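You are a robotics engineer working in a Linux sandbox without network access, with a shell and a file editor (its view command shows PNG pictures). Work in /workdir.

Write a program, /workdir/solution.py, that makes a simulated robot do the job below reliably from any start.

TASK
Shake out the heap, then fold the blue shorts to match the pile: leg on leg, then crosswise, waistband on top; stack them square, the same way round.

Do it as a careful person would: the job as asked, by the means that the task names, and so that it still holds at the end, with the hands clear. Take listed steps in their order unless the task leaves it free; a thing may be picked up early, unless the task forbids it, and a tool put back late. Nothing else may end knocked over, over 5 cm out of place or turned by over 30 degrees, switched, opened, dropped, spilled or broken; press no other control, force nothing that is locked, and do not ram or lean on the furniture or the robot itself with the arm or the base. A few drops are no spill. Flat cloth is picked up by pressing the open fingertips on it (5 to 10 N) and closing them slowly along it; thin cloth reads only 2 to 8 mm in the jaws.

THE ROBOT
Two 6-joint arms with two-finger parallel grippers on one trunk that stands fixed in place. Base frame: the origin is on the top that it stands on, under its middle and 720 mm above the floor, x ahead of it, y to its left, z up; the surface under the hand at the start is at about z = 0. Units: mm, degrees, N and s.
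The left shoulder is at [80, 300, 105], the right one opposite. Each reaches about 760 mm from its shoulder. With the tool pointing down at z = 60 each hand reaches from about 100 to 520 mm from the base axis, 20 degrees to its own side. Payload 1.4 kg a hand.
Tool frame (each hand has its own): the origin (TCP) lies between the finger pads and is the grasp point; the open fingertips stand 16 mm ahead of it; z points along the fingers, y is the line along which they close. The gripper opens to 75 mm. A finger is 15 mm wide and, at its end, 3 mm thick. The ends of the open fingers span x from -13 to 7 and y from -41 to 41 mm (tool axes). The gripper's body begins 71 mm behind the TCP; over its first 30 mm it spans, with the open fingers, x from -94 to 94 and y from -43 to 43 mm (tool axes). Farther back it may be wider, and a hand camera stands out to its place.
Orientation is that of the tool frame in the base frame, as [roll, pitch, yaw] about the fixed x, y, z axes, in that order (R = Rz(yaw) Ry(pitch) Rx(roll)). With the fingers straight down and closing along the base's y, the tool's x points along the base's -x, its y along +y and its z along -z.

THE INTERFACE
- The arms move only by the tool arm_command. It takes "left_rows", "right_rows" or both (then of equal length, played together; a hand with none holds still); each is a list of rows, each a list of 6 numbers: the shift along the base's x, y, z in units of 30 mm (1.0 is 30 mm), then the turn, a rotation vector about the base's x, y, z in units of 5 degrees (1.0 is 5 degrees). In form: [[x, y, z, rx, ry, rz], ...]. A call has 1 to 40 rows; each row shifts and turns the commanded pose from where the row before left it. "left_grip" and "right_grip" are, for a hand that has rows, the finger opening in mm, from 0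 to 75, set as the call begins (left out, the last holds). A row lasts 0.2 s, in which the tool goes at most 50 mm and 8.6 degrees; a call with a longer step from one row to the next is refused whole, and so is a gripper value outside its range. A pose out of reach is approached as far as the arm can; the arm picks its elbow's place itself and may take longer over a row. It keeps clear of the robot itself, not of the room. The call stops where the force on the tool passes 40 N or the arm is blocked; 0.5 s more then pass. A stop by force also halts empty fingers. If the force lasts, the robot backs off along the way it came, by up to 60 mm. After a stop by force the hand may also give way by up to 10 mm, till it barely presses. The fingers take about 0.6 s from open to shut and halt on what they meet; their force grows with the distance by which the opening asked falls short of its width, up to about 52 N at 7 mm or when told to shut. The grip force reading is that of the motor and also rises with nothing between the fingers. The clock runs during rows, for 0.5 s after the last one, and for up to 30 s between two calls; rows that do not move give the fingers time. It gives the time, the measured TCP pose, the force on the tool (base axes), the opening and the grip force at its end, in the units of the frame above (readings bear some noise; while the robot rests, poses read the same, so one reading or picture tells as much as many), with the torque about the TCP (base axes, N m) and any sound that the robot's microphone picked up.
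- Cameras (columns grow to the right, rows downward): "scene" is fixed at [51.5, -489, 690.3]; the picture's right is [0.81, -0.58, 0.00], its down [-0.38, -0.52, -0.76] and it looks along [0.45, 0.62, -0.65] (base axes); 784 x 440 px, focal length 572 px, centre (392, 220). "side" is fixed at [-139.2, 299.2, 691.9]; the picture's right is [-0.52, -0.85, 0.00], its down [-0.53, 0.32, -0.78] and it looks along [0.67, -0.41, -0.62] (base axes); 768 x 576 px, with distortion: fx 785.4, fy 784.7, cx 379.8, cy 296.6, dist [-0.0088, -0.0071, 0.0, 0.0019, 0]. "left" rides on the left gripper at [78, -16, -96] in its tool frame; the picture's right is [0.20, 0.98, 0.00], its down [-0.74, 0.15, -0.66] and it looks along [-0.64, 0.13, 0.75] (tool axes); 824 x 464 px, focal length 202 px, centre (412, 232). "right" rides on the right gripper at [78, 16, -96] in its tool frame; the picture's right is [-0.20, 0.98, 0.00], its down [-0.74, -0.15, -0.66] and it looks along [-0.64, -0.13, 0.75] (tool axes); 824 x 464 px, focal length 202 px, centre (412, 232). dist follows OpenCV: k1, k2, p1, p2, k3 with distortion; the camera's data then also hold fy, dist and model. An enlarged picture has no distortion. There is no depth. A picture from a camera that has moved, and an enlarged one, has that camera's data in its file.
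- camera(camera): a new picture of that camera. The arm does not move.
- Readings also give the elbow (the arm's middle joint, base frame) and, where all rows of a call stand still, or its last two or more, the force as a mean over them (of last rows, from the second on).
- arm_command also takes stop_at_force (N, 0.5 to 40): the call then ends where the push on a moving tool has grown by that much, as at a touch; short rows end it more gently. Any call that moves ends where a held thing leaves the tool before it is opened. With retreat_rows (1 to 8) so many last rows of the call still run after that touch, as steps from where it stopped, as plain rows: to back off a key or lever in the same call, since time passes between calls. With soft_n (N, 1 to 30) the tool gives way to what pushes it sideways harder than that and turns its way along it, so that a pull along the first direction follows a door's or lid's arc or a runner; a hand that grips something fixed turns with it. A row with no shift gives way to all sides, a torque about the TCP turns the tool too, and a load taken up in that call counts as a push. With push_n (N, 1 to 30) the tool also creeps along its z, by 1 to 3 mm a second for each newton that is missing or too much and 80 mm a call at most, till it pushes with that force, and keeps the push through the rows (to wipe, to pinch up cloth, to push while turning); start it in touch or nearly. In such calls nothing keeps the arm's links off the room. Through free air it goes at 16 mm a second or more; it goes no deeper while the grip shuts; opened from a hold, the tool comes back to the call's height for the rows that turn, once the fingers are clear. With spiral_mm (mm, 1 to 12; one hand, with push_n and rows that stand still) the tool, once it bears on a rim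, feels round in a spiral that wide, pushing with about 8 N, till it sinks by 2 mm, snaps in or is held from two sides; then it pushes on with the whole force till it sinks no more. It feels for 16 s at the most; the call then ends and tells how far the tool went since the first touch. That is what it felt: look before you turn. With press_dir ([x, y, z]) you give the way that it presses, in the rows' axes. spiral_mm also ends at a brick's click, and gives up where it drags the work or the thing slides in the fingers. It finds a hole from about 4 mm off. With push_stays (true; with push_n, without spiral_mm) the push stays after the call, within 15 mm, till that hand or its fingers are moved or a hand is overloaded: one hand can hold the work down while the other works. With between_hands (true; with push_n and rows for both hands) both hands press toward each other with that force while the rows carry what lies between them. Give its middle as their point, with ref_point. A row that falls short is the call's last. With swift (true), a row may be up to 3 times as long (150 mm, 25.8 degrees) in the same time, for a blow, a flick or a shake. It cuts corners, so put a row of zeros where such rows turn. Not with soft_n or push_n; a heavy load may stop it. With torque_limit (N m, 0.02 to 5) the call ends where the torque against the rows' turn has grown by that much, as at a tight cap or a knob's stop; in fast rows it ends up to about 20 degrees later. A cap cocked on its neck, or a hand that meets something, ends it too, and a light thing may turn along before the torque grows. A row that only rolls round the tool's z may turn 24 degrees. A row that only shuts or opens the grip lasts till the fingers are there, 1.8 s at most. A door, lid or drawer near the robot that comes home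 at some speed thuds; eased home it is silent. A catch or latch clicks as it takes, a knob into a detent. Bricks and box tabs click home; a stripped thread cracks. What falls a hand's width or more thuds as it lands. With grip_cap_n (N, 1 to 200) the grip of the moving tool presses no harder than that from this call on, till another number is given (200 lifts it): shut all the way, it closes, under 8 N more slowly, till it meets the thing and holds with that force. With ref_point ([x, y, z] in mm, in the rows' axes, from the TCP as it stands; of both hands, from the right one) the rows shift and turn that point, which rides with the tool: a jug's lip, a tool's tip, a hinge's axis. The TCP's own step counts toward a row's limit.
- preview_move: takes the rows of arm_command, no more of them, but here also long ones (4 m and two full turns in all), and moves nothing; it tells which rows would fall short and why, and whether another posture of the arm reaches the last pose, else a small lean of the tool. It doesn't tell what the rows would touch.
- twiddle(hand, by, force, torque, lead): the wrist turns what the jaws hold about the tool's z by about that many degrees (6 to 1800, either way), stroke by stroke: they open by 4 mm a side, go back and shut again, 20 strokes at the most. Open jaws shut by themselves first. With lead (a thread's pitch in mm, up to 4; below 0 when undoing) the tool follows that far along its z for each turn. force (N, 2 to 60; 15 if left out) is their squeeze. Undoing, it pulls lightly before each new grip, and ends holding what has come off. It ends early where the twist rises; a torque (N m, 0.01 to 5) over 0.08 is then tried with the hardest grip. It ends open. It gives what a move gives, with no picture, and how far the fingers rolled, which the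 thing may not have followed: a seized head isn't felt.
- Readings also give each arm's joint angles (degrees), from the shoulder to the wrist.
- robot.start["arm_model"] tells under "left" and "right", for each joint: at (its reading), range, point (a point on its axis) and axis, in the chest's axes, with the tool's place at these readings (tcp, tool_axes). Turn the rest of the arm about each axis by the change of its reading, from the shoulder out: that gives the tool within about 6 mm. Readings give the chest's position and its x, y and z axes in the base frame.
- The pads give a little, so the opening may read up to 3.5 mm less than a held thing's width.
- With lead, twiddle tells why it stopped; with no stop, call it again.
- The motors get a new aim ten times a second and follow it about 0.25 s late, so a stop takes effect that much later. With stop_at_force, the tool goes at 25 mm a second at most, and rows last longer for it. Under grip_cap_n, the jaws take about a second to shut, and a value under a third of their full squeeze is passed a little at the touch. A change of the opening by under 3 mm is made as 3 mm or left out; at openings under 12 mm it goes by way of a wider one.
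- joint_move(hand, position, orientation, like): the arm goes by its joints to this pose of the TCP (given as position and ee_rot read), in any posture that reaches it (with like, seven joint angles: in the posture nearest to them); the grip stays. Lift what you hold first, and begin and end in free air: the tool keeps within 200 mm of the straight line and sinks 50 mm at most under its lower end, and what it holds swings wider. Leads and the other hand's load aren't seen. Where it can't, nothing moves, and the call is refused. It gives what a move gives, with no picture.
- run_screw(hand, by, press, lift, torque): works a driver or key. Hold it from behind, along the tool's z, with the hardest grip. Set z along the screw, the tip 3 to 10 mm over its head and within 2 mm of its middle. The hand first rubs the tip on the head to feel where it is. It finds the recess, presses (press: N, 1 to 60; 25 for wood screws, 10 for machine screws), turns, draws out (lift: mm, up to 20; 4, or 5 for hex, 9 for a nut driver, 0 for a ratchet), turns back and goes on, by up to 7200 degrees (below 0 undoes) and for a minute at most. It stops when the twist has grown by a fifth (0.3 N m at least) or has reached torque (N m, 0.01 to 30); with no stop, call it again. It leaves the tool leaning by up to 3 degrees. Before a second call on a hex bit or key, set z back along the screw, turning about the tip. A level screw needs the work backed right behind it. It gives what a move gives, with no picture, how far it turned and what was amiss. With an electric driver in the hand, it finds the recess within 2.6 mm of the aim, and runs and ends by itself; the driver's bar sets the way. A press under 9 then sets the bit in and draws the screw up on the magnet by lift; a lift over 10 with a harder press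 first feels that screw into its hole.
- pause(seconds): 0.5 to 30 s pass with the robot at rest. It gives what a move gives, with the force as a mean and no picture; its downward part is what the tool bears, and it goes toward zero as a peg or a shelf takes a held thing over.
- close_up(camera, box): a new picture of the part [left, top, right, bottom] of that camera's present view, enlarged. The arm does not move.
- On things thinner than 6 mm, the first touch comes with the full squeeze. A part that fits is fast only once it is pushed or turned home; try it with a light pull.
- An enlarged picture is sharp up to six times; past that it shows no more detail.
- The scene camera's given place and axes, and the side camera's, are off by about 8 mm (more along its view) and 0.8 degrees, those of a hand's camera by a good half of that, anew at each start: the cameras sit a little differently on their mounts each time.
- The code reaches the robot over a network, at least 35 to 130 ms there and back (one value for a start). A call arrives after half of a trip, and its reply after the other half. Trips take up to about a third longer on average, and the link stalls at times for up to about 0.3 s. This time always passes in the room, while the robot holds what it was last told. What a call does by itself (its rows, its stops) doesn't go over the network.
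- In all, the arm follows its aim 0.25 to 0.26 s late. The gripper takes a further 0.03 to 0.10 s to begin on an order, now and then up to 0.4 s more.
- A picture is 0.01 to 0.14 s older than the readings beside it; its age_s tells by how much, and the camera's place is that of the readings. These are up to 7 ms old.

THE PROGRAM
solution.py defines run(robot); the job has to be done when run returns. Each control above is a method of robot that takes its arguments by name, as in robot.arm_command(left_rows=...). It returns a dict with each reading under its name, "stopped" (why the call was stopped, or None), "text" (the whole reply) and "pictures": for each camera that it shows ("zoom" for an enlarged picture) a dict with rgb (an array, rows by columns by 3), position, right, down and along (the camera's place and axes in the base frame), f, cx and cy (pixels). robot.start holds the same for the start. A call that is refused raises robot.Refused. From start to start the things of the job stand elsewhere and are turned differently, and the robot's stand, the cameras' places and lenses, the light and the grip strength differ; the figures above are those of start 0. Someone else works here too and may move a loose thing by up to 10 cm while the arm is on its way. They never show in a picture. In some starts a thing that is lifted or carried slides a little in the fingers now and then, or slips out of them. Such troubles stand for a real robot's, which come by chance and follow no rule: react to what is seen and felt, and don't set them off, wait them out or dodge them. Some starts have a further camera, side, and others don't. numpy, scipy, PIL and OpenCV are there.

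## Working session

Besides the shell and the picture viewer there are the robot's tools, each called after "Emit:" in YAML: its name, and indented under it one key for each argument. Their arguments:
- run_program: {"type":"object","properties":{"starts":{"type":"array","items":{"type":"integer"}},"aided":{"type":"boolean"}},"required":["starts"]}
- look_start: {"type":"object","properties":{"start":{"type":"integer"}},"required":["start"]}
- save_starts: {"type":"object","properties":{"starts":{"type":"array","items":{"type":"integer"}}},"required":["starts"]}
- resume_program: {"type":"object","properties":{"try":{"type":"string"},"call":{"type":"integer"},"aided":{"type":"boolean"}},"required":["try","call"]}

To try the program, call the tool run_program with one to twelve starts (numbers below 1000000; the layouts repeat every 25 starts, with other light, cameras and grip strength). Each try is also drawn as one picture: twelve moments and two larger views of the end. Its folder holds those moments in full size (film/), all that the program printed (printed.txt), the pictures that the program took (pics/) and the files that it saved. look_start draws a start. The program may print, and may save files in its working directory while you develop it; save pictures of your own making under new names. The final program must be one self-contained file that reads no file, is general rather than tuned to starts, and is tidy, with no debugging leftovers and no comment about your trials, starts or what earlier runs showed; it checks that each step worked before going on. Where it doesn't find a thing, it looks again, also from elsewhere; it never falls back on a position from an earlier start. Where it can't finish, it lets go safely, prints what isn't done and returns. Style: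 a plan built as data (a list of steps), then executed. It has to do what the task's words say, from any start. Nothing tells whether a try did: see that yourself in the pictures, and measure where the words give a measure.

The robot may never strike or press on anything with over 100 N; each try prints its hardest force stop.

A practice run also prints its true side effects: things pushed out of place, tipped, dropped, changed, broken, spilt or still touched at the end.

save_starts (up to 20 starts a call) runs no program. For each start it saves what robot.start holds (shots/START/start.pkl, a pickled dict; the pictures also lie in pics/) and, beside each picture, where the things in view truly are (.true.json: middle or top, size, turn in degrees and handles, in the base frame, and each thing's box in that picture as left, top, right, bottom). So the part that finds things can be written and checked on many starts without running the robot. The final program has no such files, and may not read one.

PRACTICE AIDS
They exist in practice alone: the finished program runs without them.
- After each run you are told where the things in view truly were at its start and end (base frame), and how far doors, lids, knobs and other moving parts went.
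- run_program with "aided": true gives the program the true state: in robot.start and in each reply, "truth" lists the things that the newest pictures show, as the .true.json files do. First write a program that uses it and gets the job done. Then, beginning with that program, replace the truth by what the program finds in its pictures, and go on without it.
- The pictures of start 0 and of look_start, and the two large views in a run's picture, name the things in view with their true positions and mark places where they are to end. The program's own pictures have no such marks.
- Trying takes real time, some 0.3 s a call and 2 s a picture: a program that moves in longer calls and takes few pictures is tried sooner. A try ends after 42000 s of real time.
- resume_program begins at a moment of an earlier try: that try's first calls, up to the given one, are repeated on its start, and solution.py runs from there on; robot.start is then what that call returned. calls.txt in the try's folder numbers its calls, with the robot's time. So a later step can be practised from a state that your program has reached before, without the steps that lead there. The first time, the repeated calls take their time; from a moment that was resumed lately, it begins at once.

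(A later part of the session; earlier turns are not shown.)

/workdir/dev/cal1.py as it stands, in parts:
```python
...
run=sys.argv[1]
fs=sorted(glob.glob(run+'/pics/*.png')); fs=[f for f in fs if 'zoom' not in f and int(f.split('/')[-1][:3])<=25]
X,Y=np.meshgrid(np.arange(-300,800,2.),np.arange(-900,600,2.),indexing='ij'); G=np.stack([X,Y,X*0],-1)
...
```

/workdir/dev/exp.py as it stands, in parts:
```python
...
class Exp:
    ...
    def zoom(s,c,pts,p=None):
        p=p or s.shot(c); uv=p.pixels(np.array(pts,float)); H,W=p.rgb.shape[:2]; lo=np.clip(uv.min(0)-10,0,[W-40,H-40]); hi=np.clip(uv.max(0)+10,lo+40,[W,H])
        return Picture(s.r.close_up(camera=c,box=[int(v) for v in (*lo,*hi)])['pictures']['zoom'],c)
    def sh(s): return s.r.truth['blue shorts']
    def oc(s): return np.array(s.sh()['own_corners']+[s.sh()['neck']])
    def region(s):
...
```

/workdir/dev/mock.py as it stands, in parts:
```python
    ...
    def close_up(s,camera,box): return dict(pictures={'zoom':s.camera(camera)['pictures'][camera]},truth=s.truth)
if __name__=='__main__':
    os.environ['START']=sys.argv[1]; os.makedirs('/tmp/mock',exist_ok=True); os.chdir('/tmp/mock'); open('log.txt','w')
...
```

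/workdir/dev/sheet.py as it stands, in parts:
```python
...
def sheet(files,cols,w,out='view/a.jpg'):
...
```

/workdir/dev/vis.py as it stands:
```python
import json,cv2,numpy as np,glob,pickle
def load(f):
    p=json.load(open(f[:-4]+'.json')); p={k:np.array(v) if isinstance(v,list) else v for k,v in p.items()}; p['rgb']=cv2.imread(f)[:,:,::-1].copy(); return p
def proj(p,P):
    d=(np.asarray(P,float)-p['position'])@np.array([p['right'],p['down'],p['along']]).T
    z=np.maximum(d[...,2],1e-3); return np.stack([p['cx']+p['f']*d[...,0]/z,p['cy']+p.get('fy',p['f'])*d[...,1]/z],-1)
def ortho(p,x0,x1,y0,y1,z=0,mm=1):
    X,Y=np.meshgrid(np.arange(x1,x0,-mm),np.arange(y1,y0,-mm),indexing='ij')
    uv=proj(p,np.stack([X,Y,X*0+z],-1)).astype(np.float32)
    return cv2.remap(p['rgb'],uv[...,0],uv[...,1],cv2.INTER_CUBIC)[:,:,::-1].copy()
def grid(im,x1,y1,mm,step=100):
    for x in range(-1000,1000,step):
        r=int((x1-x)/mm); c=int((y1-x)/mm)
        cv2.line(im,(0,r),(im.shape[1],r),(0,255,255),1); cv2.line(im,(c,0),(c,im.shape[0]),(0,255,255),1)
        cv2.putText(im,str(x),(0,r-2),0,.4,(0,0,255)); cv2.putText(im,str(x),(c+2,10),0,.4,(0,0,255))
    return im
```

Emit:
run_program:
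  starts: [25,33,12,9,10,23,4,6,5,20,3,11]
  aided: true

```text
start 25: the program ran to its end; ended at 163 s after 131 calls; force stops 0; side effects: none; picture: runs/010_start25/film.png
truly, at the start (base frame, mm): blue shorts middle [412.0, 127.0, 34.0], its own corners (two of the hem, then the upper outer ends) [[454.0, 108.0, 1.0], [472.0, 237.0, 1.0], [370.0, 257.0, 5.0], [314.0, 117.0, 2.0]], the middle of its top edge [407.0, 205.0, 1.0], 18% lying open; folded shorts middle [438.0, -299.0, 34.0], turned 93.0 degrees; folded shorts middle [457.0, -297.0, 18.0], turned 91.0 degrees; clothes board middle [443.0, -302.0, 5.0], turned 92.0 degrees
truly, at the end (base frame, mm): blue shorts middle [364.0, 70.0, 19.0], its own corners (two of the hem, then the upper outer ends) [[527.0, 69.0, 2.0], [606.0, 56.0, 2.0], [172.0, 44.0, 12.0], [153.0, 11.0, 9.0]], the middle of its top edge [149.0, 167.0, 19.0], 36% lying open; folded shorts middle [438.0, -299.0, 34.0], turned 93.0 degrees; folded shorts middle [457.0, -297.0, 18.0], turned 91.0 degrees; clothes board middle [443.0, -302.0, 5.0], turned 92.0 degrees

start 33: the program ran to its end; ended at 158 s after 132 calls; force stops 0; side effects: none; picture: runs/010_start33/film.png
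truly, at the start (base frame, mm): blue shorts middle [417.0, 89.0, 34.0], its own corners (two of the hem, then the upper outer ends) [[463.0, 81.0, 1.0], [446.0, 210.0, 1.0], [342.0, 202.0, 5.0], [325.0, 53.0, 2.0]], the middle of its top edge [391.0, 163.0, 1.0], 18% lying open; folded shorts middle [443.0, -360.0, 34.0], turned 95.0 degrees; folded shorts middle [462.0, -360.0, 18.0], turned 93.0 degrees; clothes board middle [448.0, -363.0, 5.0], turned 94.0 degrees
truly, at the end (base frame, mm): blue shorts middle [394.0, 29.0, 15.0], its own corners (two of the hem, then the upper outer ends) [[648.0, 43.0, 3.0], [562.0, 58.0, 16.0], [150.0, -52.0, 27.0], [315.0, 150.0, 16.0]], the middle of its top edge [174.0, 79.0, 34.0], 39% lying open; folded shorts middle [443.0, -360.0, 34.0], turned 95.0 degrees; folded shorts middle [462.0, -360.0, 18.0], turned 93.0 degrees; clothes board middle [448.0, -363.0, 5.0], turned 94.0 degrees

start 12: the program crashed; ended at 41 s after 41 calls; force stops 0; side effects: guest short pants is still touched; picture: runs/010_start12/film.png
truly, at the start (base frame, mm): blue shorts middle [421.0, 96.0, 34.0], its own corners (two of the hem, then the upper outer ends) [[467.0, 92.0, 1.0], [442.0, 219.0, 1.0], [338.0, 205.0, 5.0], [332.0, 55.0, 2.0]], the middle of its top edge [391.0, 168.0, 1.0], 18% lying open; folded shorts middle [447.0, -342.0, 34.0], turned 94.0 degrees; folded shorts middle [465.0, -340.0, 18.0], turned 91.0 degrees; clothes board middle [451.0, -345.0, 5.0], turned 92.0 degrees
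truly, at the end (base frame, mm): blue shorts middle [441.0, 35.0, 444.0], its own corners (two of the hem, then the upper outer ends) [[423.0, -115.0, 204.0], [492.0, 150.0, 363.0], [425.0, 216.0, 498.0], [399.0, 15.0, 458.0]], the middle of its top edge [421.0, 159.0, 480.0], 16% lying open
Traceback (most recent call last):
  File "solution.py", line 25, in run
    e.pinch({1:(e.oc()[3,:2]+W[1]*15,)+W[1:]},opening=50); spread(330)
                                                           ~~~~~~^^^^^
  File "solution.py", line 11, in spread
    a.carry([e.pair(at(m,300),(span+norm(t[0]-t[1]))/2),top],70); e.shake(top); log('span',norm(a.tips()[0]-a.tips()[1])); e.shot('scene'); e.shot('left'); e.shot('right')
    ~~~~~~~^^^^^^^^^^^^^^^^^^^^^^^^^^^^^^^^^^^^^^^^^^^^^^^^^^^^^
  File "/workdir/src/b_arms.py", line 224, in carry
    self.play(self.route(stops, step), grips, bias, swift=step > 40)
    ~~~~~~~~~^^^^^^^^^^^^^^^^^^^^^^^^^^^^^^^^^^^^^^^^^^^^^^^^^^^^^^^
  File "/workdir/src/b_arms.py", line 178, in play
    raise Trouble(f"the arms were stopped ({self.reading['stopped']})")
core.Trouble: the arms were stopped (stopped in row 12 (right hand): the arm was blocked; the commanded pose is now the measured one)

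start 9: the program ran to its end; ended at 146 s after 133 calls; force stops 0; side effects: none; picture: runs/010_start9/film.png
truly, at the start (base frame, mm): blue shorts middle [402.0, 141.0, 34.0], its own corners (two of the hem, then the upper outer ends) [[440.0, 114.0, 1.0], [484.0, 236.0, 1.0], [388.0, 277.0, 5.0], [305.0, 152.0, 2.0]], the middle of its top edge [414.0, 219.0, 1.0], 18% lying open; folded shorts middle [449.0, -299.0, 34.0], turned 91.0 degrees; folded shorts middle [469.0, -296.0, 18.0], turned 88.0 degrees; clothes board middle [453.0, -303.0, 5.0], turned 90.0 degrees
truly, at the end (base frame, mm): blue shorts middle [341.0, 108.0, 14.0], its own corners (two of the hem, then the upper outer ends) [[599.0, 5.0, 3.0], [352.0, 189.0, 4.0], [129.0, 45.0, 13.0], [150.0, 16.0, 6.0]], the middle of its top edge [177.0, 166.0, 20.0], 45% lying open; folded shorts middle [449.0, -299.0, 34.0], turned 91.0 degrees; folded shorts middle [469.0, -296.0, 18.0], turned 88.0 degrees; clothes board middle [453.0, -303.0, 5.0], turned 90.0 degrees

start 10: the program crashed; ended at 169 s after 133 calls; force stops 0; side effects: guest short pants is still touched; picture: runs/010_start10/film.png
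truly, at the start (base frame, mm): blue shorts middle [437.0, 148.0, 34.0], its own corners (two of the hem, then the upper outer ends) [[476.0, 123.0, 1.0], [512.0, 248.0, 1.0], [414.0, 283.0, 5.0], [339.0, 153.0, 2.0]], the middle of its top edge [443.0, 226.0, 1.0], 18% lying open; folded shorts middle [450.0, -295.0, 34.0], turned 93.0 degrees; folded shorts middle [469.0, -293.0, 18.0], turned 90.0 degrees; clothes board middle [454.0, -298.0, 5.0], turned 92.0 degrees
truly, at the end (base frame, mm): blue shorts middle [416.0, 78.0, 16.0], its own corners (two of the hem, then the upper outer ends) [[507.0, 233.0, 2.0], [596.0, -104.0, 11.0], [163.0, 19.0, 52.0], [296.0, 140.0, 15.0]], the middle of its top edge [180.0, 138.0, 32.0], 53% lying open; dining chair middle [-59.0, 0.0, -320.0], turned 92.0 degrees; clothes board middle [454.0, -298.0, 5.0], turned 92.0 degrees; folded shorts middle [450.0, -295.0, 34.0], turned 93.0 degrees
Traceback (most recent call last):
  File "solution.py", line 47, in run
    a.carry([e.pair([e.far-60,e.mid-50,520],175,90,-40)],60); a.carry([e.pair([e.far-170,e.mid-50,170],175,90,-40),e.pair([300,e.mid-50,50],175,80),e.pair([160,e.mid-50,12],170,77)],50)
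                                                              ~~~~~~~^^^^^^^^^^^^^^^^^^^^^^^^^^^^^^^^^^^^^^^^^^^^^^^^^^^^^^^^^^^^^^^^^^^^^^^^^^^^^^^^^^^^^^^^^^^^^^^^^^^^^^^^^^^^^^^^^^^^
  File "/workdir/src/b_arms.py", line 224, in carry
    self.play(self.route(stops, step), grips, bias, swift=step > 40)
    ~~~~~~~~~^^^^^^^^^^^^^^^^^^^^^^^^^^^^^^^^^^^^^^^^^^^^^^^^^^^^^^^
  File "/workdir/src/b_arms.py", line 178, in play
    raise Trouble(f"the arms were stopped ({self.reading['stopped']})")
core.Trouble: the arms were stopped (stopped in row 22 (right hand): the arm was blocked; the commanded pose is now the measured one)

start 23: the program ran to its end; ended at 187 s after 141 calls; force stops 0; side effects: none; picture: runs/010_start23/film.png
truly, at the start (base frame, mm): blue shorts middle [423.0, 211.0, 34.0], its own corners (two of the hem, then the upper outer ends) [[469.0, 217.0, 1.0], [414.0, 335.0, 1.0], [318.0, 297.0, 5.0], [347.0, 150.0, 2.0]], the middle of its top edge [377.0, 274.0, 1.0], 18% lying open; folded shorts middle [439.0, -284.0, 34.0], turned 90.0 degrees; folded shorts middle [459.0, -283.0, 18.0], turned 87.0 degrees; clothes board middle [443.0, -288.0, 5.0], turned 89.0 degrees; clay pot middle [450.0, -680.0, 43.0], turned 90.0 degrees
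truly, at the end (base frame, mm): blue shorts middle [352.0, 156.0, 17.0], its own corners (two of the hem, then the upper outer ends) [[626.0, 178.0, 11.0], [321.0, 197.0, 1.0], [160.0, 9.0, 36.0], [323.0, 124.0, 4.0]], the middle of its top edge [167.0, 164.0, 28.0], 35% lying open; folded shorts middle [423.0, -283.0, 34.0], turned 98.0 degrees; folded shorts middle [441.0, -284.0, 18.0], turned 94.0 degrees; clothes board middle [443.0, -288.0, 5.0], turned 89.0 degrees
truly, parts that move: table gas stove cartridge cover turns from 0 (shut) to 110 (open) degrees: -0 at the start, -0 to -0 on the way, -0 at the end

start 4: the program ran to its end; ended at 188 s after 142 calls; force stops 0; side effects: none; picture: runs/010_start4/film.png
truly, at the start (base frame, mm): blue shorts middle [409.0, 94.0, 34.0], its own corners (two of the hem, then the upper outer ends) [[453.0, 77.0, 1.0], [462.0, 207.0, 1.0], [358.0, 220.0, 5.0], [313.0, 77.0, 2.0]], the middle of its top edge [399.0, 171.0, 1.0], 18% lying open; folded shorts middle [433.0, -359.0, 34.0], turned 89.0 degrees; folded shorts middle [453.0, -360.0, 18.0], turned 86.0 degrees; clothes board middle [437.0, -363.0, 5.0], turned 88.0 degrees
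truly, at the end (base frame, mm): blue shorts middle [390.0, 33.0, 17.0], its own corners (two of the hem, then the upper outer ends) [[552.0, 11.0, 1.0], [549.0, 111.0, 14.0], [162.0, -84.0, 29.0], [245.0, 88.0, 1.0]], the middle of its top edge [171.0, 72.0, 31.0], 33% lying open; folded shorts middle [433.0, -359.0, 34.0], turned 89.0 degrees; folded shorts middle [453.0, -360.0, 18.0], turned 86.0 degrees; clothes board middle [437.0, -363.0, 5.0], turned 88.0 degrees

start 6: the program ran to its end; ended at 145 s after 123 calls; force stops 0; side effects: guest short pants is still touched; picture: runs/010_start6/film.png
truly, at the start (base frame, mm): blue shorts middle [399.0, 113.0, 34.0], its own corners (two of the hem, then the upper outer ends) [[440.0, 91.0, 1.0], [467.0, 218.0, 1.0], [367.0, 246.0, 5.0], [301.0, 111.0, 2.0]], the middle of its top edge [401.0, 191.0, 1.0], 18% lying open; folded shorts middle [441.0, -354.0, 34.0], turned 97.0 degrees; folded shorts middle [459.0, -355.0, 18.0], turned 94.0 degrees; clothes board middle [446.0, -358.0, 5.0], turned 96.0 degrees
truly, at the end (base frame, mm): blue shorts middle [349.0, 23.0, 15.0], its own corners (two of the hem, then the upper outer ends) [[572.0, -147.0, 2.0], [337.0, 293.0, 2.0], [140.0, -79.0, 14.0], [165.0, -44.0, 1.0]], the middle of its top edge [176.0, 47.0, 68.0], 58% lying open; clothes board middle [446.0, -358.0, 5.0], turned 96.0 degrees; folded shorts middle [441.0, -354.0, 34.0], turned 97.0 degrees; folded shorts middle [459.0, -355.0, 18.0], turned 94.0 degrees; dining chair middle [-59.0, 0.0, -320.0], turned 92.0 degrees
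truly, parts that move: table gas stove cartridge cover turns from 0 (shut) to 110 (open) degrees: -0 at the start, -0 to -0 on the way, -0 at the end

start 5: the program ran to its end; ended at 180 s after 139 calls; force stops 0; side effects: none; picture: runs/010_start5/film.png
truly, at the start (base frame, mm): blue shorts middle [441.0, 187.0, 34.0], its own corners (two of the hem, then the upper outer ends) [[485.0, 170.0, 1.0], [494.0, 299.0, 1.0], [391.0, 313.0, 5.0], [344.0, 171.0, 2.0]], the middle of its top edge [432.0, 264.0, 1.0], 18% lying open; folded shorts middle [404.0, -276.0, 34.0], turned 93.0 degrees; folded shorts middle [423.0, -274.0, 18.0], turned 90.0 degrees; clothes board middle [408.0, -280.0, 5.0], turned 92.0 degrees; clay pot middle [400.0, -730.0, 43.0], turned 90.0 degrees
truly, at the end (base frame, mm): blue shorts middle [389.0, 109.0, 15.0], its own corners (two of the hem, then the upper outer ends) [[529.0, 139.0, 1.0], [621.0, 15.0, -12.0], [169.0, 57.0, 1.0], [325.0, 193.0, 21.0]], the middle of its top edge [169.0, 195.0, 13.0], 41% lying open; folded shorts middle [404.0, -276.0, 34.0], turned 93.0 degrees; folded shorts middle [423.0, -274.0, 18.0], turned 90.0 degrees; clothes board middle [408.0, -280.0, 5.0], turned 92.0 degrees
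truly, parts that move: table gas stove cartridge cover turns from 0 (shut) to 110 (open) degrees: -0 at the start, -0 to -0 on the way, -0 at the end

start 20: the program ran to its end; ended at 170 s after 140 calls; force stops 0; side effects: none; picture: runs/010_start20/film.png
truly, at the start (base frame, mm): blue shorts middle [472.0, 200.0, 34.0], its own corners (two of the hem, then the upper outer ends) [[517.0, 189.0, 1.0], [510.0, 319.0, 1.0], [406.0, 319.0, 5.0], [378.0, 172.0, 2.0]], the middle of its top edge [452.0, 276.0, 1.0], 18% lying open; folded shorts middle [394.0, -249.0, 34.0], turned 89.0 degrees; folded shorts middle [414.0, -249.0, 18.0], turned 87.0 degrees; clothes board middle [398.0, -253.0, 5.0], turned 88.0 degrees; clay pot middle [400.0, -730.0, 43.0], turned 90.0 degrees
truly, at the end (base frame, mm): blue shorts middle [362.0, 106.0, 16.0], its own corners (two of the hem, then the upper outer ends) [[484.0, 58.0, 1.0], [568.0, 52.0, 2.0], [157.0, 60.0, 2.0], [140.0, 93.0, 1.0]], the middle of its top edge [176.0, 187.0, 19.0], 38% lying open; folded shorts middle [394.0, -249.0, 34.0], turned 89.0 degrees; folded shorts middle [414.0, -249.0, 18.0], turned 87.0 degrees; clothes board middle [398.0, -253.0, 5.0], turned 88.0 degrees
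truly, parts that move: table gas stove cartridge cover turns from 0 (shut) to 110 (open) degrees: -0 at the start, -0 to -0 on the way, -0 at the end

start 3: the program ran to its end; ended at 177 s after 141 calls; force stops 0; side effects: none; picture: runs/010_start3/film.png
truly, at the start (base frame, mm): blue shorts middle [431.0, 189.0, 34.0], its own corners (two of the hem, then the upper outer ends) [[478.0, 188.0, 1.0], [443.0, 313.0, 1.0], [342.0, 291.0, 5.0], [345.0, 141.0, 2.0]], the middle of its top edge [396.0, 259.0, 1.0], 18% lying open; folded shorts middle [391.0, -302.0, 34.0], turned 87.0 degrees; folded shorts middle [411.0, -306.0, 18.0], turned 84.0 degrees; clothes board middle [395.0, -306.0, 5.0], turned 85.0 degrees; clay pot middle [400.0, -730.0, 43.0], turned 90.0 degrees
truly, at the end (base frame, mm): blue shorts middle [335.0, 94.0, 15.0], its own corners (two of the hem, then the upper outer ends) [[472.0, 31.0, 2.0], [347.0, 78.0, 7.0], [152.0, 9.0, 38.0], [164.0, 24.0, 1.0]], the middle of its top edge [181.0, 165.0, 18.0], 42% lying open; folded shorts middle [391.0, -302.0, 34.0], turned 87.0 degrees; folded shorts middle [411.0, -306.0, 18.0], turned 84.0 degrees; clothes board middle [395.0, -306.0, 5.0], turned 85.0 degrees
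truly, parts that move: table gas stove cartridge cover turns from 0 (shut) to 110 (open) degrees: -0 at the start, -0 to -0 on the way, -0 at the end

start 11: the program ran to its end; ended at 174 s after 140 calls; force stops 0; side effects: none; picture: runs/010_start11/film.png
truly, at the start (base frame, mm): blue shorts middle [462.0, 167.0, 34.0], its own corners (two of the hem, then the upper outer ends) [[508.0, 167.0, 1.0], [471.0, 292.0, 1.0], [369.0, 267.0, 5.0], [377.0, 117.0, 2.0]], the middle of its top edge [425.0, 236.0, 1.0], 18% lying open; folded shorts middle [388.0, -271.0, 34.0], turned 94.0 degrees; folded shorts middle [407.0, -270.0, 18.0], turned 91.0 degrees; clothes board middle [393.0, -274.0, 5.0], turned 93.0 degrees; clay pot middle [400.0, -730.0, 43.0], turned 90.0 degrees
truly, at the end (base frame, mm): blue shorts middle [326.0, 123.0, 13.0], its own corners (two of the hem, then the upper outer ends) [[517.0, -19.0, 2.0], [401.0, 175.0, 2.0], [118.0, 49.0, 30.0], [136.0, 34.0, 9.0]], the middle of its top edge [155.0, 197.0, 10.0], 44% lying open; folded shorts middle [388.0, -271.0, 34.0], turned 94.0 degrees; folded shorts middle [407.0, -270.0, 18.0], turned 91.0 degrees; clothes board middle [393.0, -274.0, 5.0], turned 93.0 degrees
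```

```bash
cd /workdir && cat > dev/tops.py <<'E'
# top-down views of every zoom picture of a camera: tops.py RUN cam cols width starts...
import sys,pickle; sys.path.insert(0,'dev')
from vis import *; from sheet import sheet
def calls(d):
    f=open(d+'/calls.pkl','rb'); o={}
    while True:
        try: c=pickle.load(f); o[c[0]]=c
        except EOFError: return o
if __name__=='__main__':
    run,cam,cols,w=sys.argv[1:5]; rows=[]
    for s in sys.argv[5:]:
        d=f'runs/{run}_start{s}'; C=calls(d); ims=[]
        for n,name,kw,r in C.values():
            if name=='close_up' and kw['camera']==cam and n>19:
                p=load(f'{d}/pics/{n:03d}_zoom.png'); im=ortho(p,50,750,-220,480,0,1.4)
                t=[t for t in r.get('truth',[]) if t['name']=='blue shorts']
                if t and t[0]['top_z']>400: continue
                for i,c in enumerate(t[0]['own_corners']+[t[0]['neck']] if t else []): cv2.putText(im,'0123n'[i],(int((480-c[1])/1.4)-5,int((750-c[0])/1.4)+5),0,.6,(0,0,255),2)
                cv2.putText(im,f"{s} #{n} {t[0]['lies_open'] if t else ''}",(5,22),0,.7,(0,255,255),2); ims.append(im)
        rows+=(ims+[im*0]*9)[:int(cols)]
    sheet(rows,int(cols),int(w))
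E
python3 dev/tops.py 010 left 5 380 25 33 9 10 23
```

```text
Traceback (most recent call last):
  File "/workdir/dev/tops.py", line 15, in <module>
    p=load(f'{d}/pics/{n:03d}_zoom.png'); im=ortho(p,50,750,-220,480,0,1.4)
  File "/workdir/dev/vis.py", line 3, in load
    p=json.load(open(f[:-4]+'.json')); p={k:np.array(v) if isinstance(v,list) else v for k,v in p.items()}; p['rgb']=cv2.imread(f)[:,:,::-1].copy(); return p
                ~~~~^^^^^^^^^^^^^^^^
FileNotFoundError: [Errno 2] No such file or directory: 'runs/010_start25/pics/033_zoom.json'
```

View /workdir/view/a.jpg

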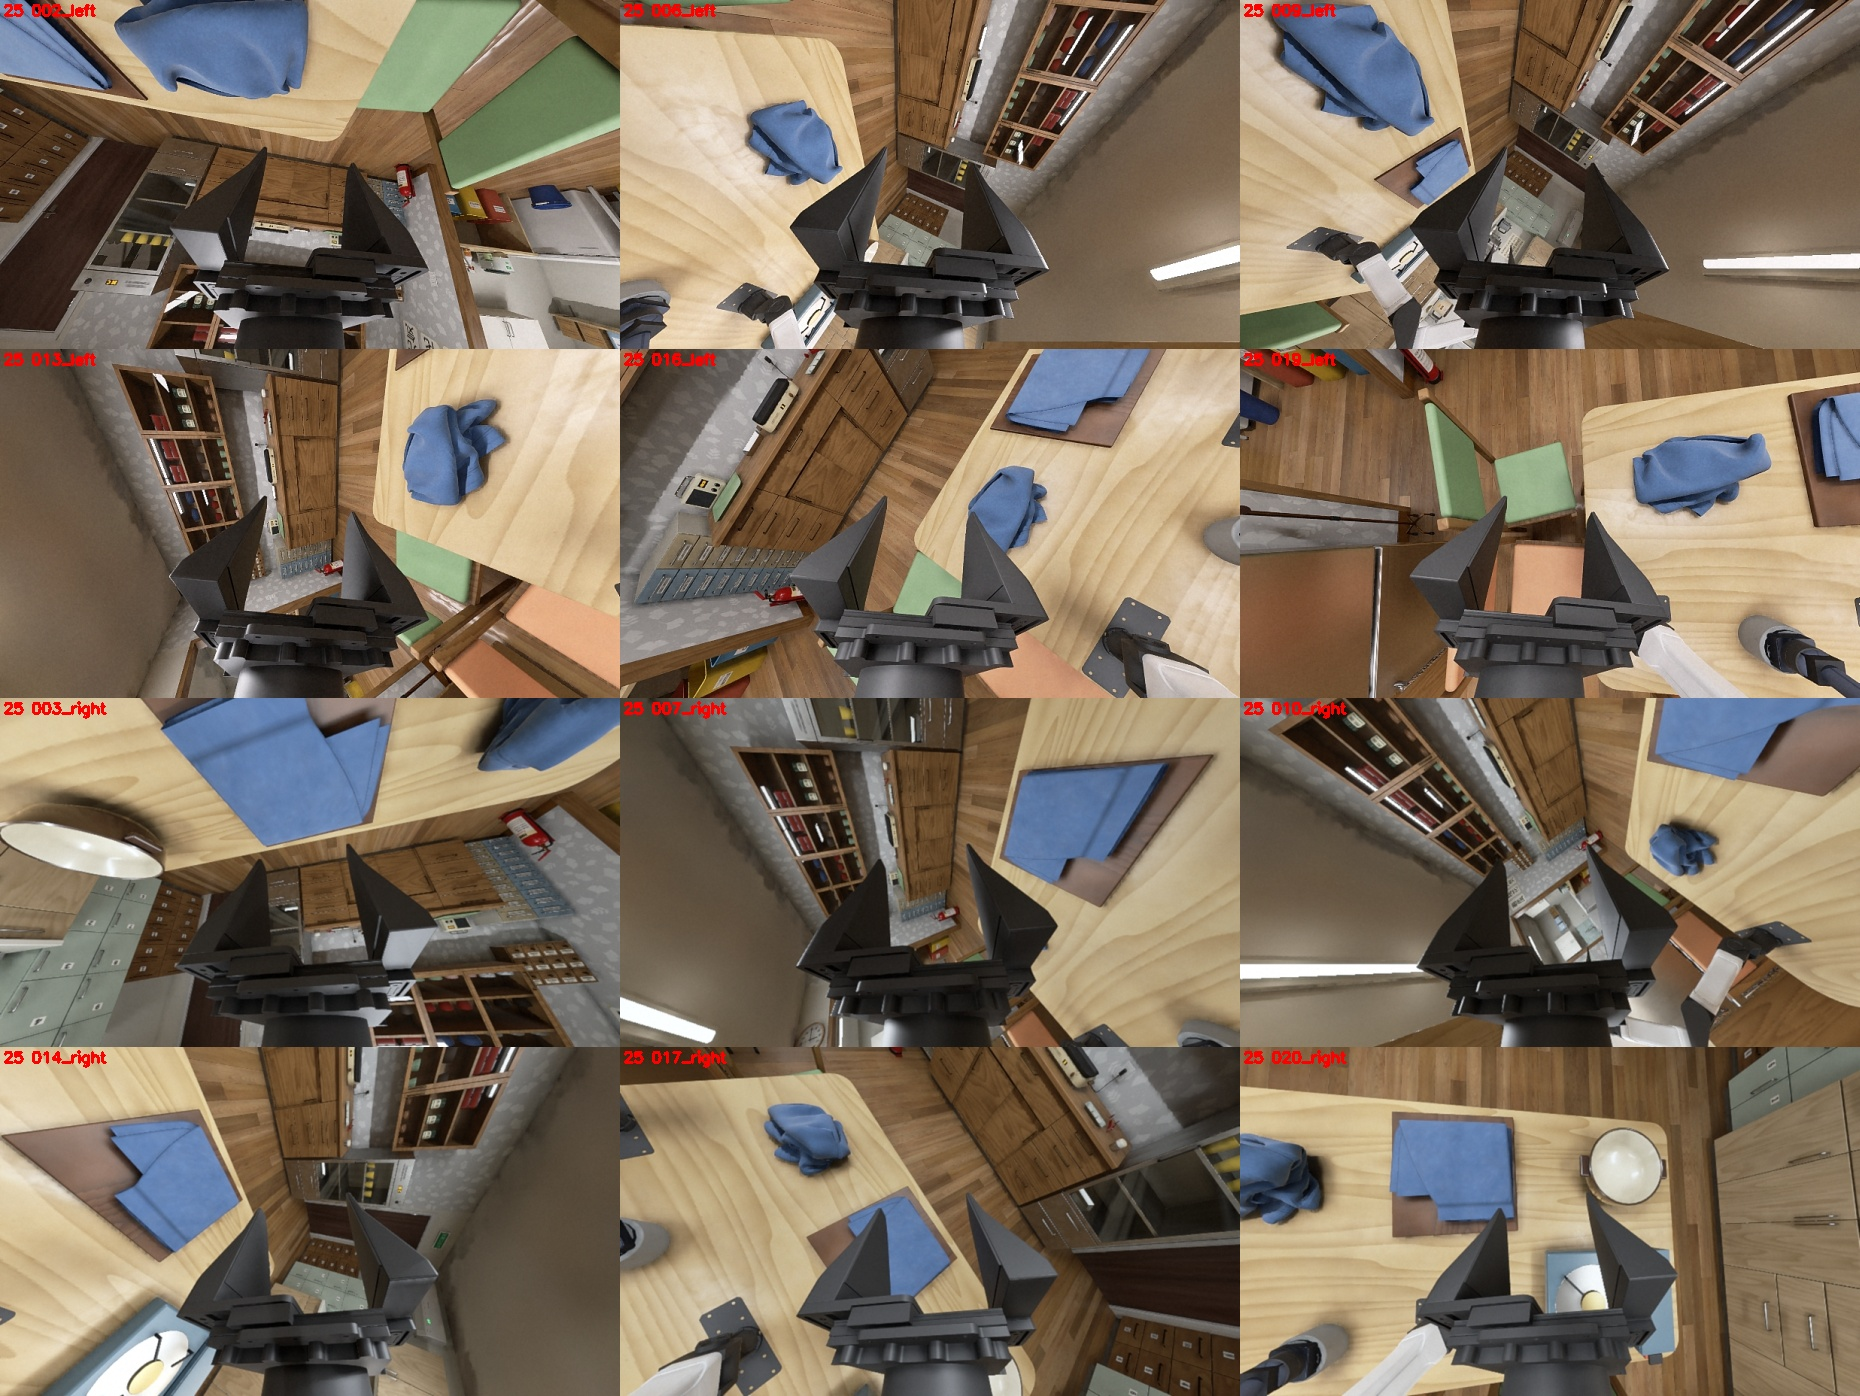

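```bash
cd /workdir && ls runs/010_start25/pics | grep png | tr '\n' ' '; ls runs/010_start25; df -h /workdir | tail -1; du -sh runs/010_start25; sed 's/cpu=[0-9.]*//' runs/010_start25/log.txt | cut -c1-200 | sed -n 18,100p
```

```text
000_left.png 000_right.png 000_scene.png 000_side.png 003_left.png 004_zoom.png 005_right.png 006_zoom.png 010_left.png 011_zoom.png 012_right.png 013_zoom.png 016_left.png 017_zoom.png 018_right.png 019_zoom.png 020_scene.png 023_right.png 031_right.png 036_left.png 037_zoom.png 039_left.png 046_left.png 051_scene.png 052_left.png 053_right.png 062_left.png 063_zoom.png 064_right.png 065_zoom.png 066_scene.png 069_left.png 070_right.png 076_left.png 077_right.png 083_scene.png 084_left.png 085_right.png 094_left.png 095_zoom.png 096_right.png 097_zoom.png 098_scene.png 101_left.png 108_left.png 118_left.png 119_zoom.png 120_right.png 121_zoom.png 124_left.png 125_right.png 132_left.png 133_right.png 137_scene.png 138_left.png 139_right.png 147_left.png 148_zoom.png 149_right.png 150_zoom.png 151_scene.png calls.pkl
calls.txt
film
film.png
log.txt
pics
printed.txt
solution.py
/dev/vda        252G  2.4G   79G   3% /
38M	runs/010_start25
#18 t=None real=49  close_up right [185, 63, 321, 185] ([[454, 108, 1], [472, 237, 1], [370, 257, 5], [314, 117, 2], [407, 205, 1]], 0.18, 115.0)
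#19 t=None real=50  camera scene ([[454, 108, 1], [472, 237, 1], [370, 257, 5], [314, 117, 2], [407, 205, 1]], 0.18, 115.0)
pinch 0.6 [[ 30. -10.  80.  80.   0.   0.]
 [ 59.  49.  60.  63.  13.  56.]] {1: 0}
#20 t=14.2 real=60  11 {'right_grip': 50, 'swift': True} L[286. 429. 280.] F[-0. -1.  2.] w75.0 R[303. 112.  71.] F[-0.  2. -0.] w50.0 
#21 t=15.0 real=63  1  L[286. 430. 280.] F[ 0. -0.  2.] w75.0 R[315. 113.  66.] F[-1.  1.  0.] w50.0 
#22 t=None real=64  camera right ([[454, 108, 1], [472, 237, 1], [370, 257, 5], [314, 117, 2], [407, 205, 1]], 0.18, 115.0)
tip none [300. 112.]
#23 t=16.2 real=90  3  L[286. 430. 280.] F[ 0. -0.  0.] w75.0 R[319. 111.  43.] F[-0. -0.  1.] w50.0 
#24 t=17.0 real=115  1  L[286. 430. 280.] F[ 1. -1.  1.] w75.0 R[315. 113.  40.] F[-0. -0.  2.] w50.0 
#25 t=17.8 real=145  1  L[286. 430. 280.] F[ 1. -1.  2.] w75.0 R[310. 111.  35.] F[-1.  1.  1.] w50.0 
lag [[ 0.2  0.1 -0.9  0.6  0.6  0.5]] bias [[-0.3  1.7  1.4 -1.1 -1.2  0.3]]
#26 t=19.2 real=191  4  L[286. 430. 279.] F[ 1. -1.  1.] w75.0 R[308. 110.  23.] F[-0. -1. 19.] w49.7 
pressed {1: array([-4.4, -2. ,  7.4])}
#27 t=24.7 real=383  1 {'right_grip': 0} L[285. 431. 279.] F[ 0.  1. -0.] w75.0 R[309. 121.  22.] F[-1. -0. 19.] w3.6 
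#28 t=None real=387  camera right ([[454, 108, 1], [469, 241, 1], [366, 256, 7], [314, 111, 1], [407, 206, 2]], 0.17, 108.0)
#29 t=26.2 real=441  4  L[285. 431. 279.] F[ 0. -1.  0.] w75.0 R[311. 113.  56.] F[-1. -1. -1.] w3.4 
#30 t=28.1 real=517  7  L[285. 431. 279.] F[ 0. -0.  0.] w75.0 R[277.   2.  65.] F[2. 2. 0.] w3.4 
#31 t=30.1 real=579  7 {'swift': True} L[250. 177. 485.] F[ 0. -0. -2.] w75.0 R[278.   3.  63.] F[ 1.  2. -0.] w3.4 
#32 t=None real=582  camera left ([[418, 84, 1], [373, 225, 2], [279, 180, 7], [275, -6, 40], [331, 147, 2]], 0.19, 104.0)
#33 t=None real=584  close_up left [551, 0, 765, 214] ([[418, 84, 1], [373, 225, 2], [279, 180, 7], [275, -6, 40], [331, 147, 2]], 0.19, 104.0)
pinch 2.9 [[-59.  -2. 136.  42. -10. 115.]
 [ 40.  22.  97.  53. -23.  35.]] {0: -173}
#34 t=35.1 real=741  21 {'left_grip': 55, 'swift': True} L[254. 112.  65.] F[-0.  0.  1.] w55.0 R[278.  -3.  59.] F[2. 2. 1.] w3.4 
#35 t=None real=743  camera left ([[418, 84, 1], [373, 225, 2], [279, 180, 7], [273, -6, 35], [331, 147, 2]], 0.2, 104.0)
tip 0 [246.6 108.5] seen [0. 0.]
#36 t=36.3 real=787  3  L[252. 112.  38.] F[ 0. -0.  1.] w55.0 R[279.  -0.  68.] F[-1. -1. -1.] w3.4 
#37 t=37.0 real=815  1  L[254. 108.  37.] F[ 0. -0.  1.] w55.0 R[278.  -1.  67.] F[-2. -1. -1.] w3.4 
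lag [[ 0.2 -0.2  0.2  0.5  0.2  0.4]] bias [[-0.4  0.8  0.6 -1.8 -1.4  0.7]]
#38 t=38.6 real=874  5  L[248. 113.  14.] F[-10.   4.  20.] w54.6 R[286.  -9.  67.] F[-2. -1. -1.] w3.4 
pressed {0: array([-6.4,  2.8, -0.3])}
#39 t=44.1 real=1073  1 {'left_grip': 0} L[249. 105.  16.] F[-8.  1. 19.] w5.3 R[286. -10.  67.] F[-1. -1. -1.] w3.4 
#40 t=None real=1076  camera left ([[418, 83, 1], [363, 222, 2], [259, 160, 4], [281, -13, 44], [329, 145, 3]], 0.19, 103.0)
#41 t=45.8 real=1127  5  L[249. 113.  53.] F[-0.  0. -2.] w5.2 R[282.   0.  69.] F[ 0.  1. -1.] w3.4 
#42 t=50.5 real=1263  18 {'swift': True} L[422. 252. 547.] F[-2. -8. -4.] w4.1 R[406. -15. 548.] F[-1. 10. -1.] w3.3 
#43 t=53.7 real=1351  12 {'swift': True} L[428. 255. 547.] F[ 1. -8. -3.] w4.1 R[415. -12. 541.] F[ 1. 10.  2.] w3.3 
span 253.15348493954656
#44 t=None real=1354  camera scene ([[424, -33, 92], [473, 280, 93], [416, 256, 494], [425, 14, 522], [419, 195, 532]], 0.14, 561.0)
#45 t=None real=1357  camera left ([[425, -27, 92], [463, 272, 93], [415, 256, 495], [425, 14, 522], [419, 195, 531]], 0.14, 561.0)
#46 t=None real=1361  camera right ([[430, -23, 92], [454, 262, 93], [415, 256, 495], [425, 14, 522], [419, 195, 532]], 0.14, 561.0)
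#47 t=57.4 real=1483  14 {'swift': True} L[594. 259. 504.] F[ 1. -6.  0.] w4.2 R[591.   2. 488.] F[-2.  4. -3.] w3.4 
#48 t=63.4 real=1649  26  L[211. 260.  37.] F[ 2. -6.  2.] w4.1 R[205.  13.  33.] F[2. 8. 1.] w3.3 
#49 t=64.5 real=1683  1 {'left_grip': 55, 'right_grip': 55} L[206. 281.  30.] F[1. 1. 0.] w54.6 R[199. -12.  26.] F[1. 2. 2.] w54.6 
#50 t=65.9 real=1712  4  L[202. 282.  91.] F[ 0. -1. -1.] w54.6 R[198. -20.  86.] F[-0. -1. -1.] w54.6 
#51 t=68.5 real=1721  10 {'left_grip': 75, 'right_grip': 75, 'swift': True} L[253. 179. 487.] F[-0.  0. -1.] w74.6 R[ 422. -301.  394.] F[ 0.  0. -2.] w74.6 
#52 t=69.2 real=1723  1  L[252. 179. 486.] F[ 1.  1. -1.] w74.6 R[ 420. -299.  398.] F[-0.  0. -2.] w74.6 
#53 t=None real=1724  camera left ([[602, -23, 1], [560, 174, 2], [137, 211, 6], [197, 2, 5], [197, 166, 6]], 0.53, 51.0)
#54 t=None real=1725  close_up left [497, 0, 824, 263] ([[602, -23, 1], [560, 174, 2], [137, 211, 6], [197, 2, 5], [197, 166, 6]], 0.53, 51.0)
#55 t=None real=1726  camera right ([[602, -23, 1], [560, 174, 2], [137, 211, 6], [197, 2, 5], [197, 166, 6]], 0.53, 51.0)
#56 t=None real=1727  close_up right [34, 49, 385, 227] ([[602, -23, 1], [560, 174, 2], [137, 211, 6], [197, 2, 5], [197, 166, 6]], 0.53, 51.0)
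#57 t=None real=1728  camera scene ([[602, -23, 1], [560, 174, 2], [137, 211, 6], [197, 2, 5], [197, 166, 6]], 0.53, 51.0)
pinch 1.9 [[-29.   8. 133.  63.   8. -18.]
 [ 64.  23. 101.  52.   1.  19.]] {0: -21, 1: 43}
#58 t=72.8 real=1738  13 {'left_grip': 60, 'right_grip': 60, 'swift': True} L[142. 214.  67.] F[ 0.  1. -0.] w59.6 R[194.   4.  69.] F[-1.  1.  1.] w59.6 
#59 t=73.5 real=1744  1  L[146. 207.  60.] F[ 0. -0.  0.] w59.6 R[201.   3.  62.] F[-0. -0.  0.] w59.6 
#60 t=None real=1746  camera left ([[602, -23, 1], [560, 174, 2], [137, 210, 5], [197, 2, 5], [197, 166, 5]], 0.53, 51.0)
tip 0 [123.  216.4] seen [15.1 -2.6]
#61 t=None real=1748  camera right ([[602, -23, 1], [560, 174, 2], [137, 210, 5], [197, 2, 5], [197, 166, 5]], 0.53, 51.0)
tip 1 [186.1  -8.3] seen [11.8 15.2]
#62 t=74.9 real=1773  3  L[153. 206.  34.] F[-1.  0. -0.] w59.6 R[211.  17.  39.] F[0. 0. 1.] w59.6 
#63 t=75.7 real=1790  1  L[157. 207.  34.] F[-2.  0.  0.] w59.6 R[211.  18.  38.] F[ 0. -1.  0.] w59.6 
lag [[ 0.2  0.1 -0.7  0.7 -0.2 -0.5]
 [-0.3  0.6 -0.6  1.  -1.   0.8]] bias [[ 0.2  0.6 -0.4 -1.5  0.7  0.7]
 [ 0.4  0.5  1.1 -1.6  1.6 -1.6]]
#64 t=77.2 real=1826  5  L[169. 204.  23.] F[ 2. -2. 24.] w59.4 R[211.  15.  23.] F[-0. -3. 18.] w59.3 
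pressed {0: array([10. , -2.5,  7.4]), 1: array([ 1.4, -2.8,  6.6])}
#65 t=79.6 real=1905  1 {'left_grip': 0, 'right_grip': 0} L[167. 206.  22.] F[ 2.  2. 23.] w8.2 R[208.  24.  22.] F[-2. -1. 17.] w4.0 
#66 t=None real=1908  camera left ([[601, -23, 2], [560, 173, 2], [139, 210, 1], [196, 3, 1], [199, 167, 6]], 0.51, 51.0)
#67 t=None real=1912  camera right ([[601, -23, 2], [560, 173, 2], [139, 210, 1], [196, 3, 1], [199, 167, 6]], 0.51, 51.0)
#68 t=81.1 real=1957  4  L[160. 204.  59.] F[ 0.  0. -2.] w7.2 R[211.  23.  63.] F[1. 2. 1.] w3.7 
#69 t=84.4 real=2044  13 {'swift': True} L[414. 268. 543.] F[-0. -9. -3.] w6.9 R[405. -30. 540.] F[ 0. 10. -2.] w2.9 
#70 t=87.3 real=2115  12 {'swift': True} L[418. 279. 551.] F[  0. -11.  -3.] w5.8 R[414. -27. 547.] F[ 1. 10. -2.] w2.9 
span 294.2698769128973
#71 t=None real=2117  camera scene ([[491, -34, 133], [423, 229, 160], [435, 274, 524], [418, 15, 513], [410, 210, 563]], 0.16, 580.0)
#72 t=None real=2120  camera left ([[485, -34, 133], [409, 228, 160], [435, 274, 524], [419, 15, 513], [410, 210, 563]], 0.15, 580.0)
#73 t=None real=2122  camera right ([[471, -34, 131], [392, 226, 162], [435, 274, 524], [418, 15, 513], [410, 210, 563]], 0.15, 580.0)
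#74 t=89.3 real=2163  6  L[601. 278. 490.] F[-1. -5. -4.] w5.7 R[594. -22. 484.] F[-2.  4. -3.] w2.9 
#75 t=96.1 real=2345  30  L[216. 282.  33.] F[ 2. -8.  9.] w5.8 R[217.   4.  32.] F[ 2. 10.  1.] w3.0 
#76 t=97.4 real=2385  1 {'left_grip': 55, 'right_grip': 55} L[212. 308.  30.] F[ 0. -1.  1.] w55.4 R[202. -36.  25.] F[2. 1. 0.] w55.4 
#77 t=99.3 real=2430  6  L[200. 316.  92.] F[ 0. -0. -1.] w55.4 R[198. -50.  87.] F[-0. -0. -2.] w55.3 
#78 t=102.7 real=2440  13 {'left_grip': 75, 'right_grip': 75, 'swift': True} L[253. 178. 486.] F[ 1.  0. -2.] w75.0 R[ 423. -300.  396.] F[-0.  1. -2.] w75.0 
#79 t=103.4 real=2443  1  L[253. 178. 486.] F[ 0.  0. -2.] w75.0 R[ 423. -300.  397.] F[ 1. -1. -0.] w75.0 
#80 t=None real=2443  camera left ([[559, -40, 1], [447, 236, 2], [184, 277, 1], [169, -18, 3], [148, 173, 14]], 0.53, 54.0)
```

```bash
cd /workdir && cat > dev/tops.py <<'E'
# top-down views of every zoom picture of a camera: tops.py RUN cam cols width starts...
import sys,pickle; sys.path.insert(0,'/workdir/dev')
from vis import *; from sheet import sheet
def calls(d):
    """n -> (n, name, kw, reply, picture file)"""
    f=open(d+'/calls.pkl','rb'); o={}; pics=iter(sorted((p for p in glob.glob(d+'/pics/*.png') if '/000_' not in p),key=lambda p:int(p.split('/')[-1].split('_')[0])))
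    while True:
        try: c=pickle.load(f); o[c[0]]=c+((next(pics,None) if c[1] in('camera','close_up') else None),)
        except EOFError: return o
def files(run,*specs): return [calls(f'/workdir/runs/{run}_start{s.split(":")[0]}')[int(n)][4] for s in specs for n in s.split(':')[1].split(',')]
if __name__=='__main__':
    run,cam,cols,w=sys.argv[1:5]; rows=[]
    if cam=='raw': sheet([f[9:] for f in files(run,*sys.argv[5:])],int(cols),int(w)); sys.exit()
    for s in sys.argv[5:]:
        d=f'runs/{run}_start{s}'; C=calls(d); ims=[]
        for n,name,kw,r,f in C.values():
            if name=='close_up' and kw['camera']==cam and n>19:
                p=load(f); im=ortho(p,50,750,-220,480,0,1.4)
                t=[t for t in r.get('truth',[]) if t['name']=='blue shorts']
                if t and t[0]['top_z']>400: continue
                for i,c in enumerate(t[0]['own_corners']+[t[0]['neck']] if t else []): cv2.putText(im,'0123n'[i],(int((480-c[1])/1.4)-5,int((750-c[0])/1.4)+5),0,.6,(0,0,255),2)
                cv2.putText(im,f"{s} #{n} {t[0]['lies_open'] if t else ''}",(5,22),0,.7,(0,255,255),2); ims.append(im)
        rows+=(ims+[im*0]*9)[:int(cols)]
    sheet(rows,int(cols),int(w))
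E
rm view/a.jpg; python3 dev/tops.py 010 right 5 380 25 33 9 10 23
```

```text
(no output)
```

View /workdir/view/a.jpg

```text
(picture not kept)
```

```bash
cd /workdir && rm -f view/a.jpg; python3 dev/tops.py 010 right 4 340 4 6 5 20 3 11
```

```text
(no output)
```

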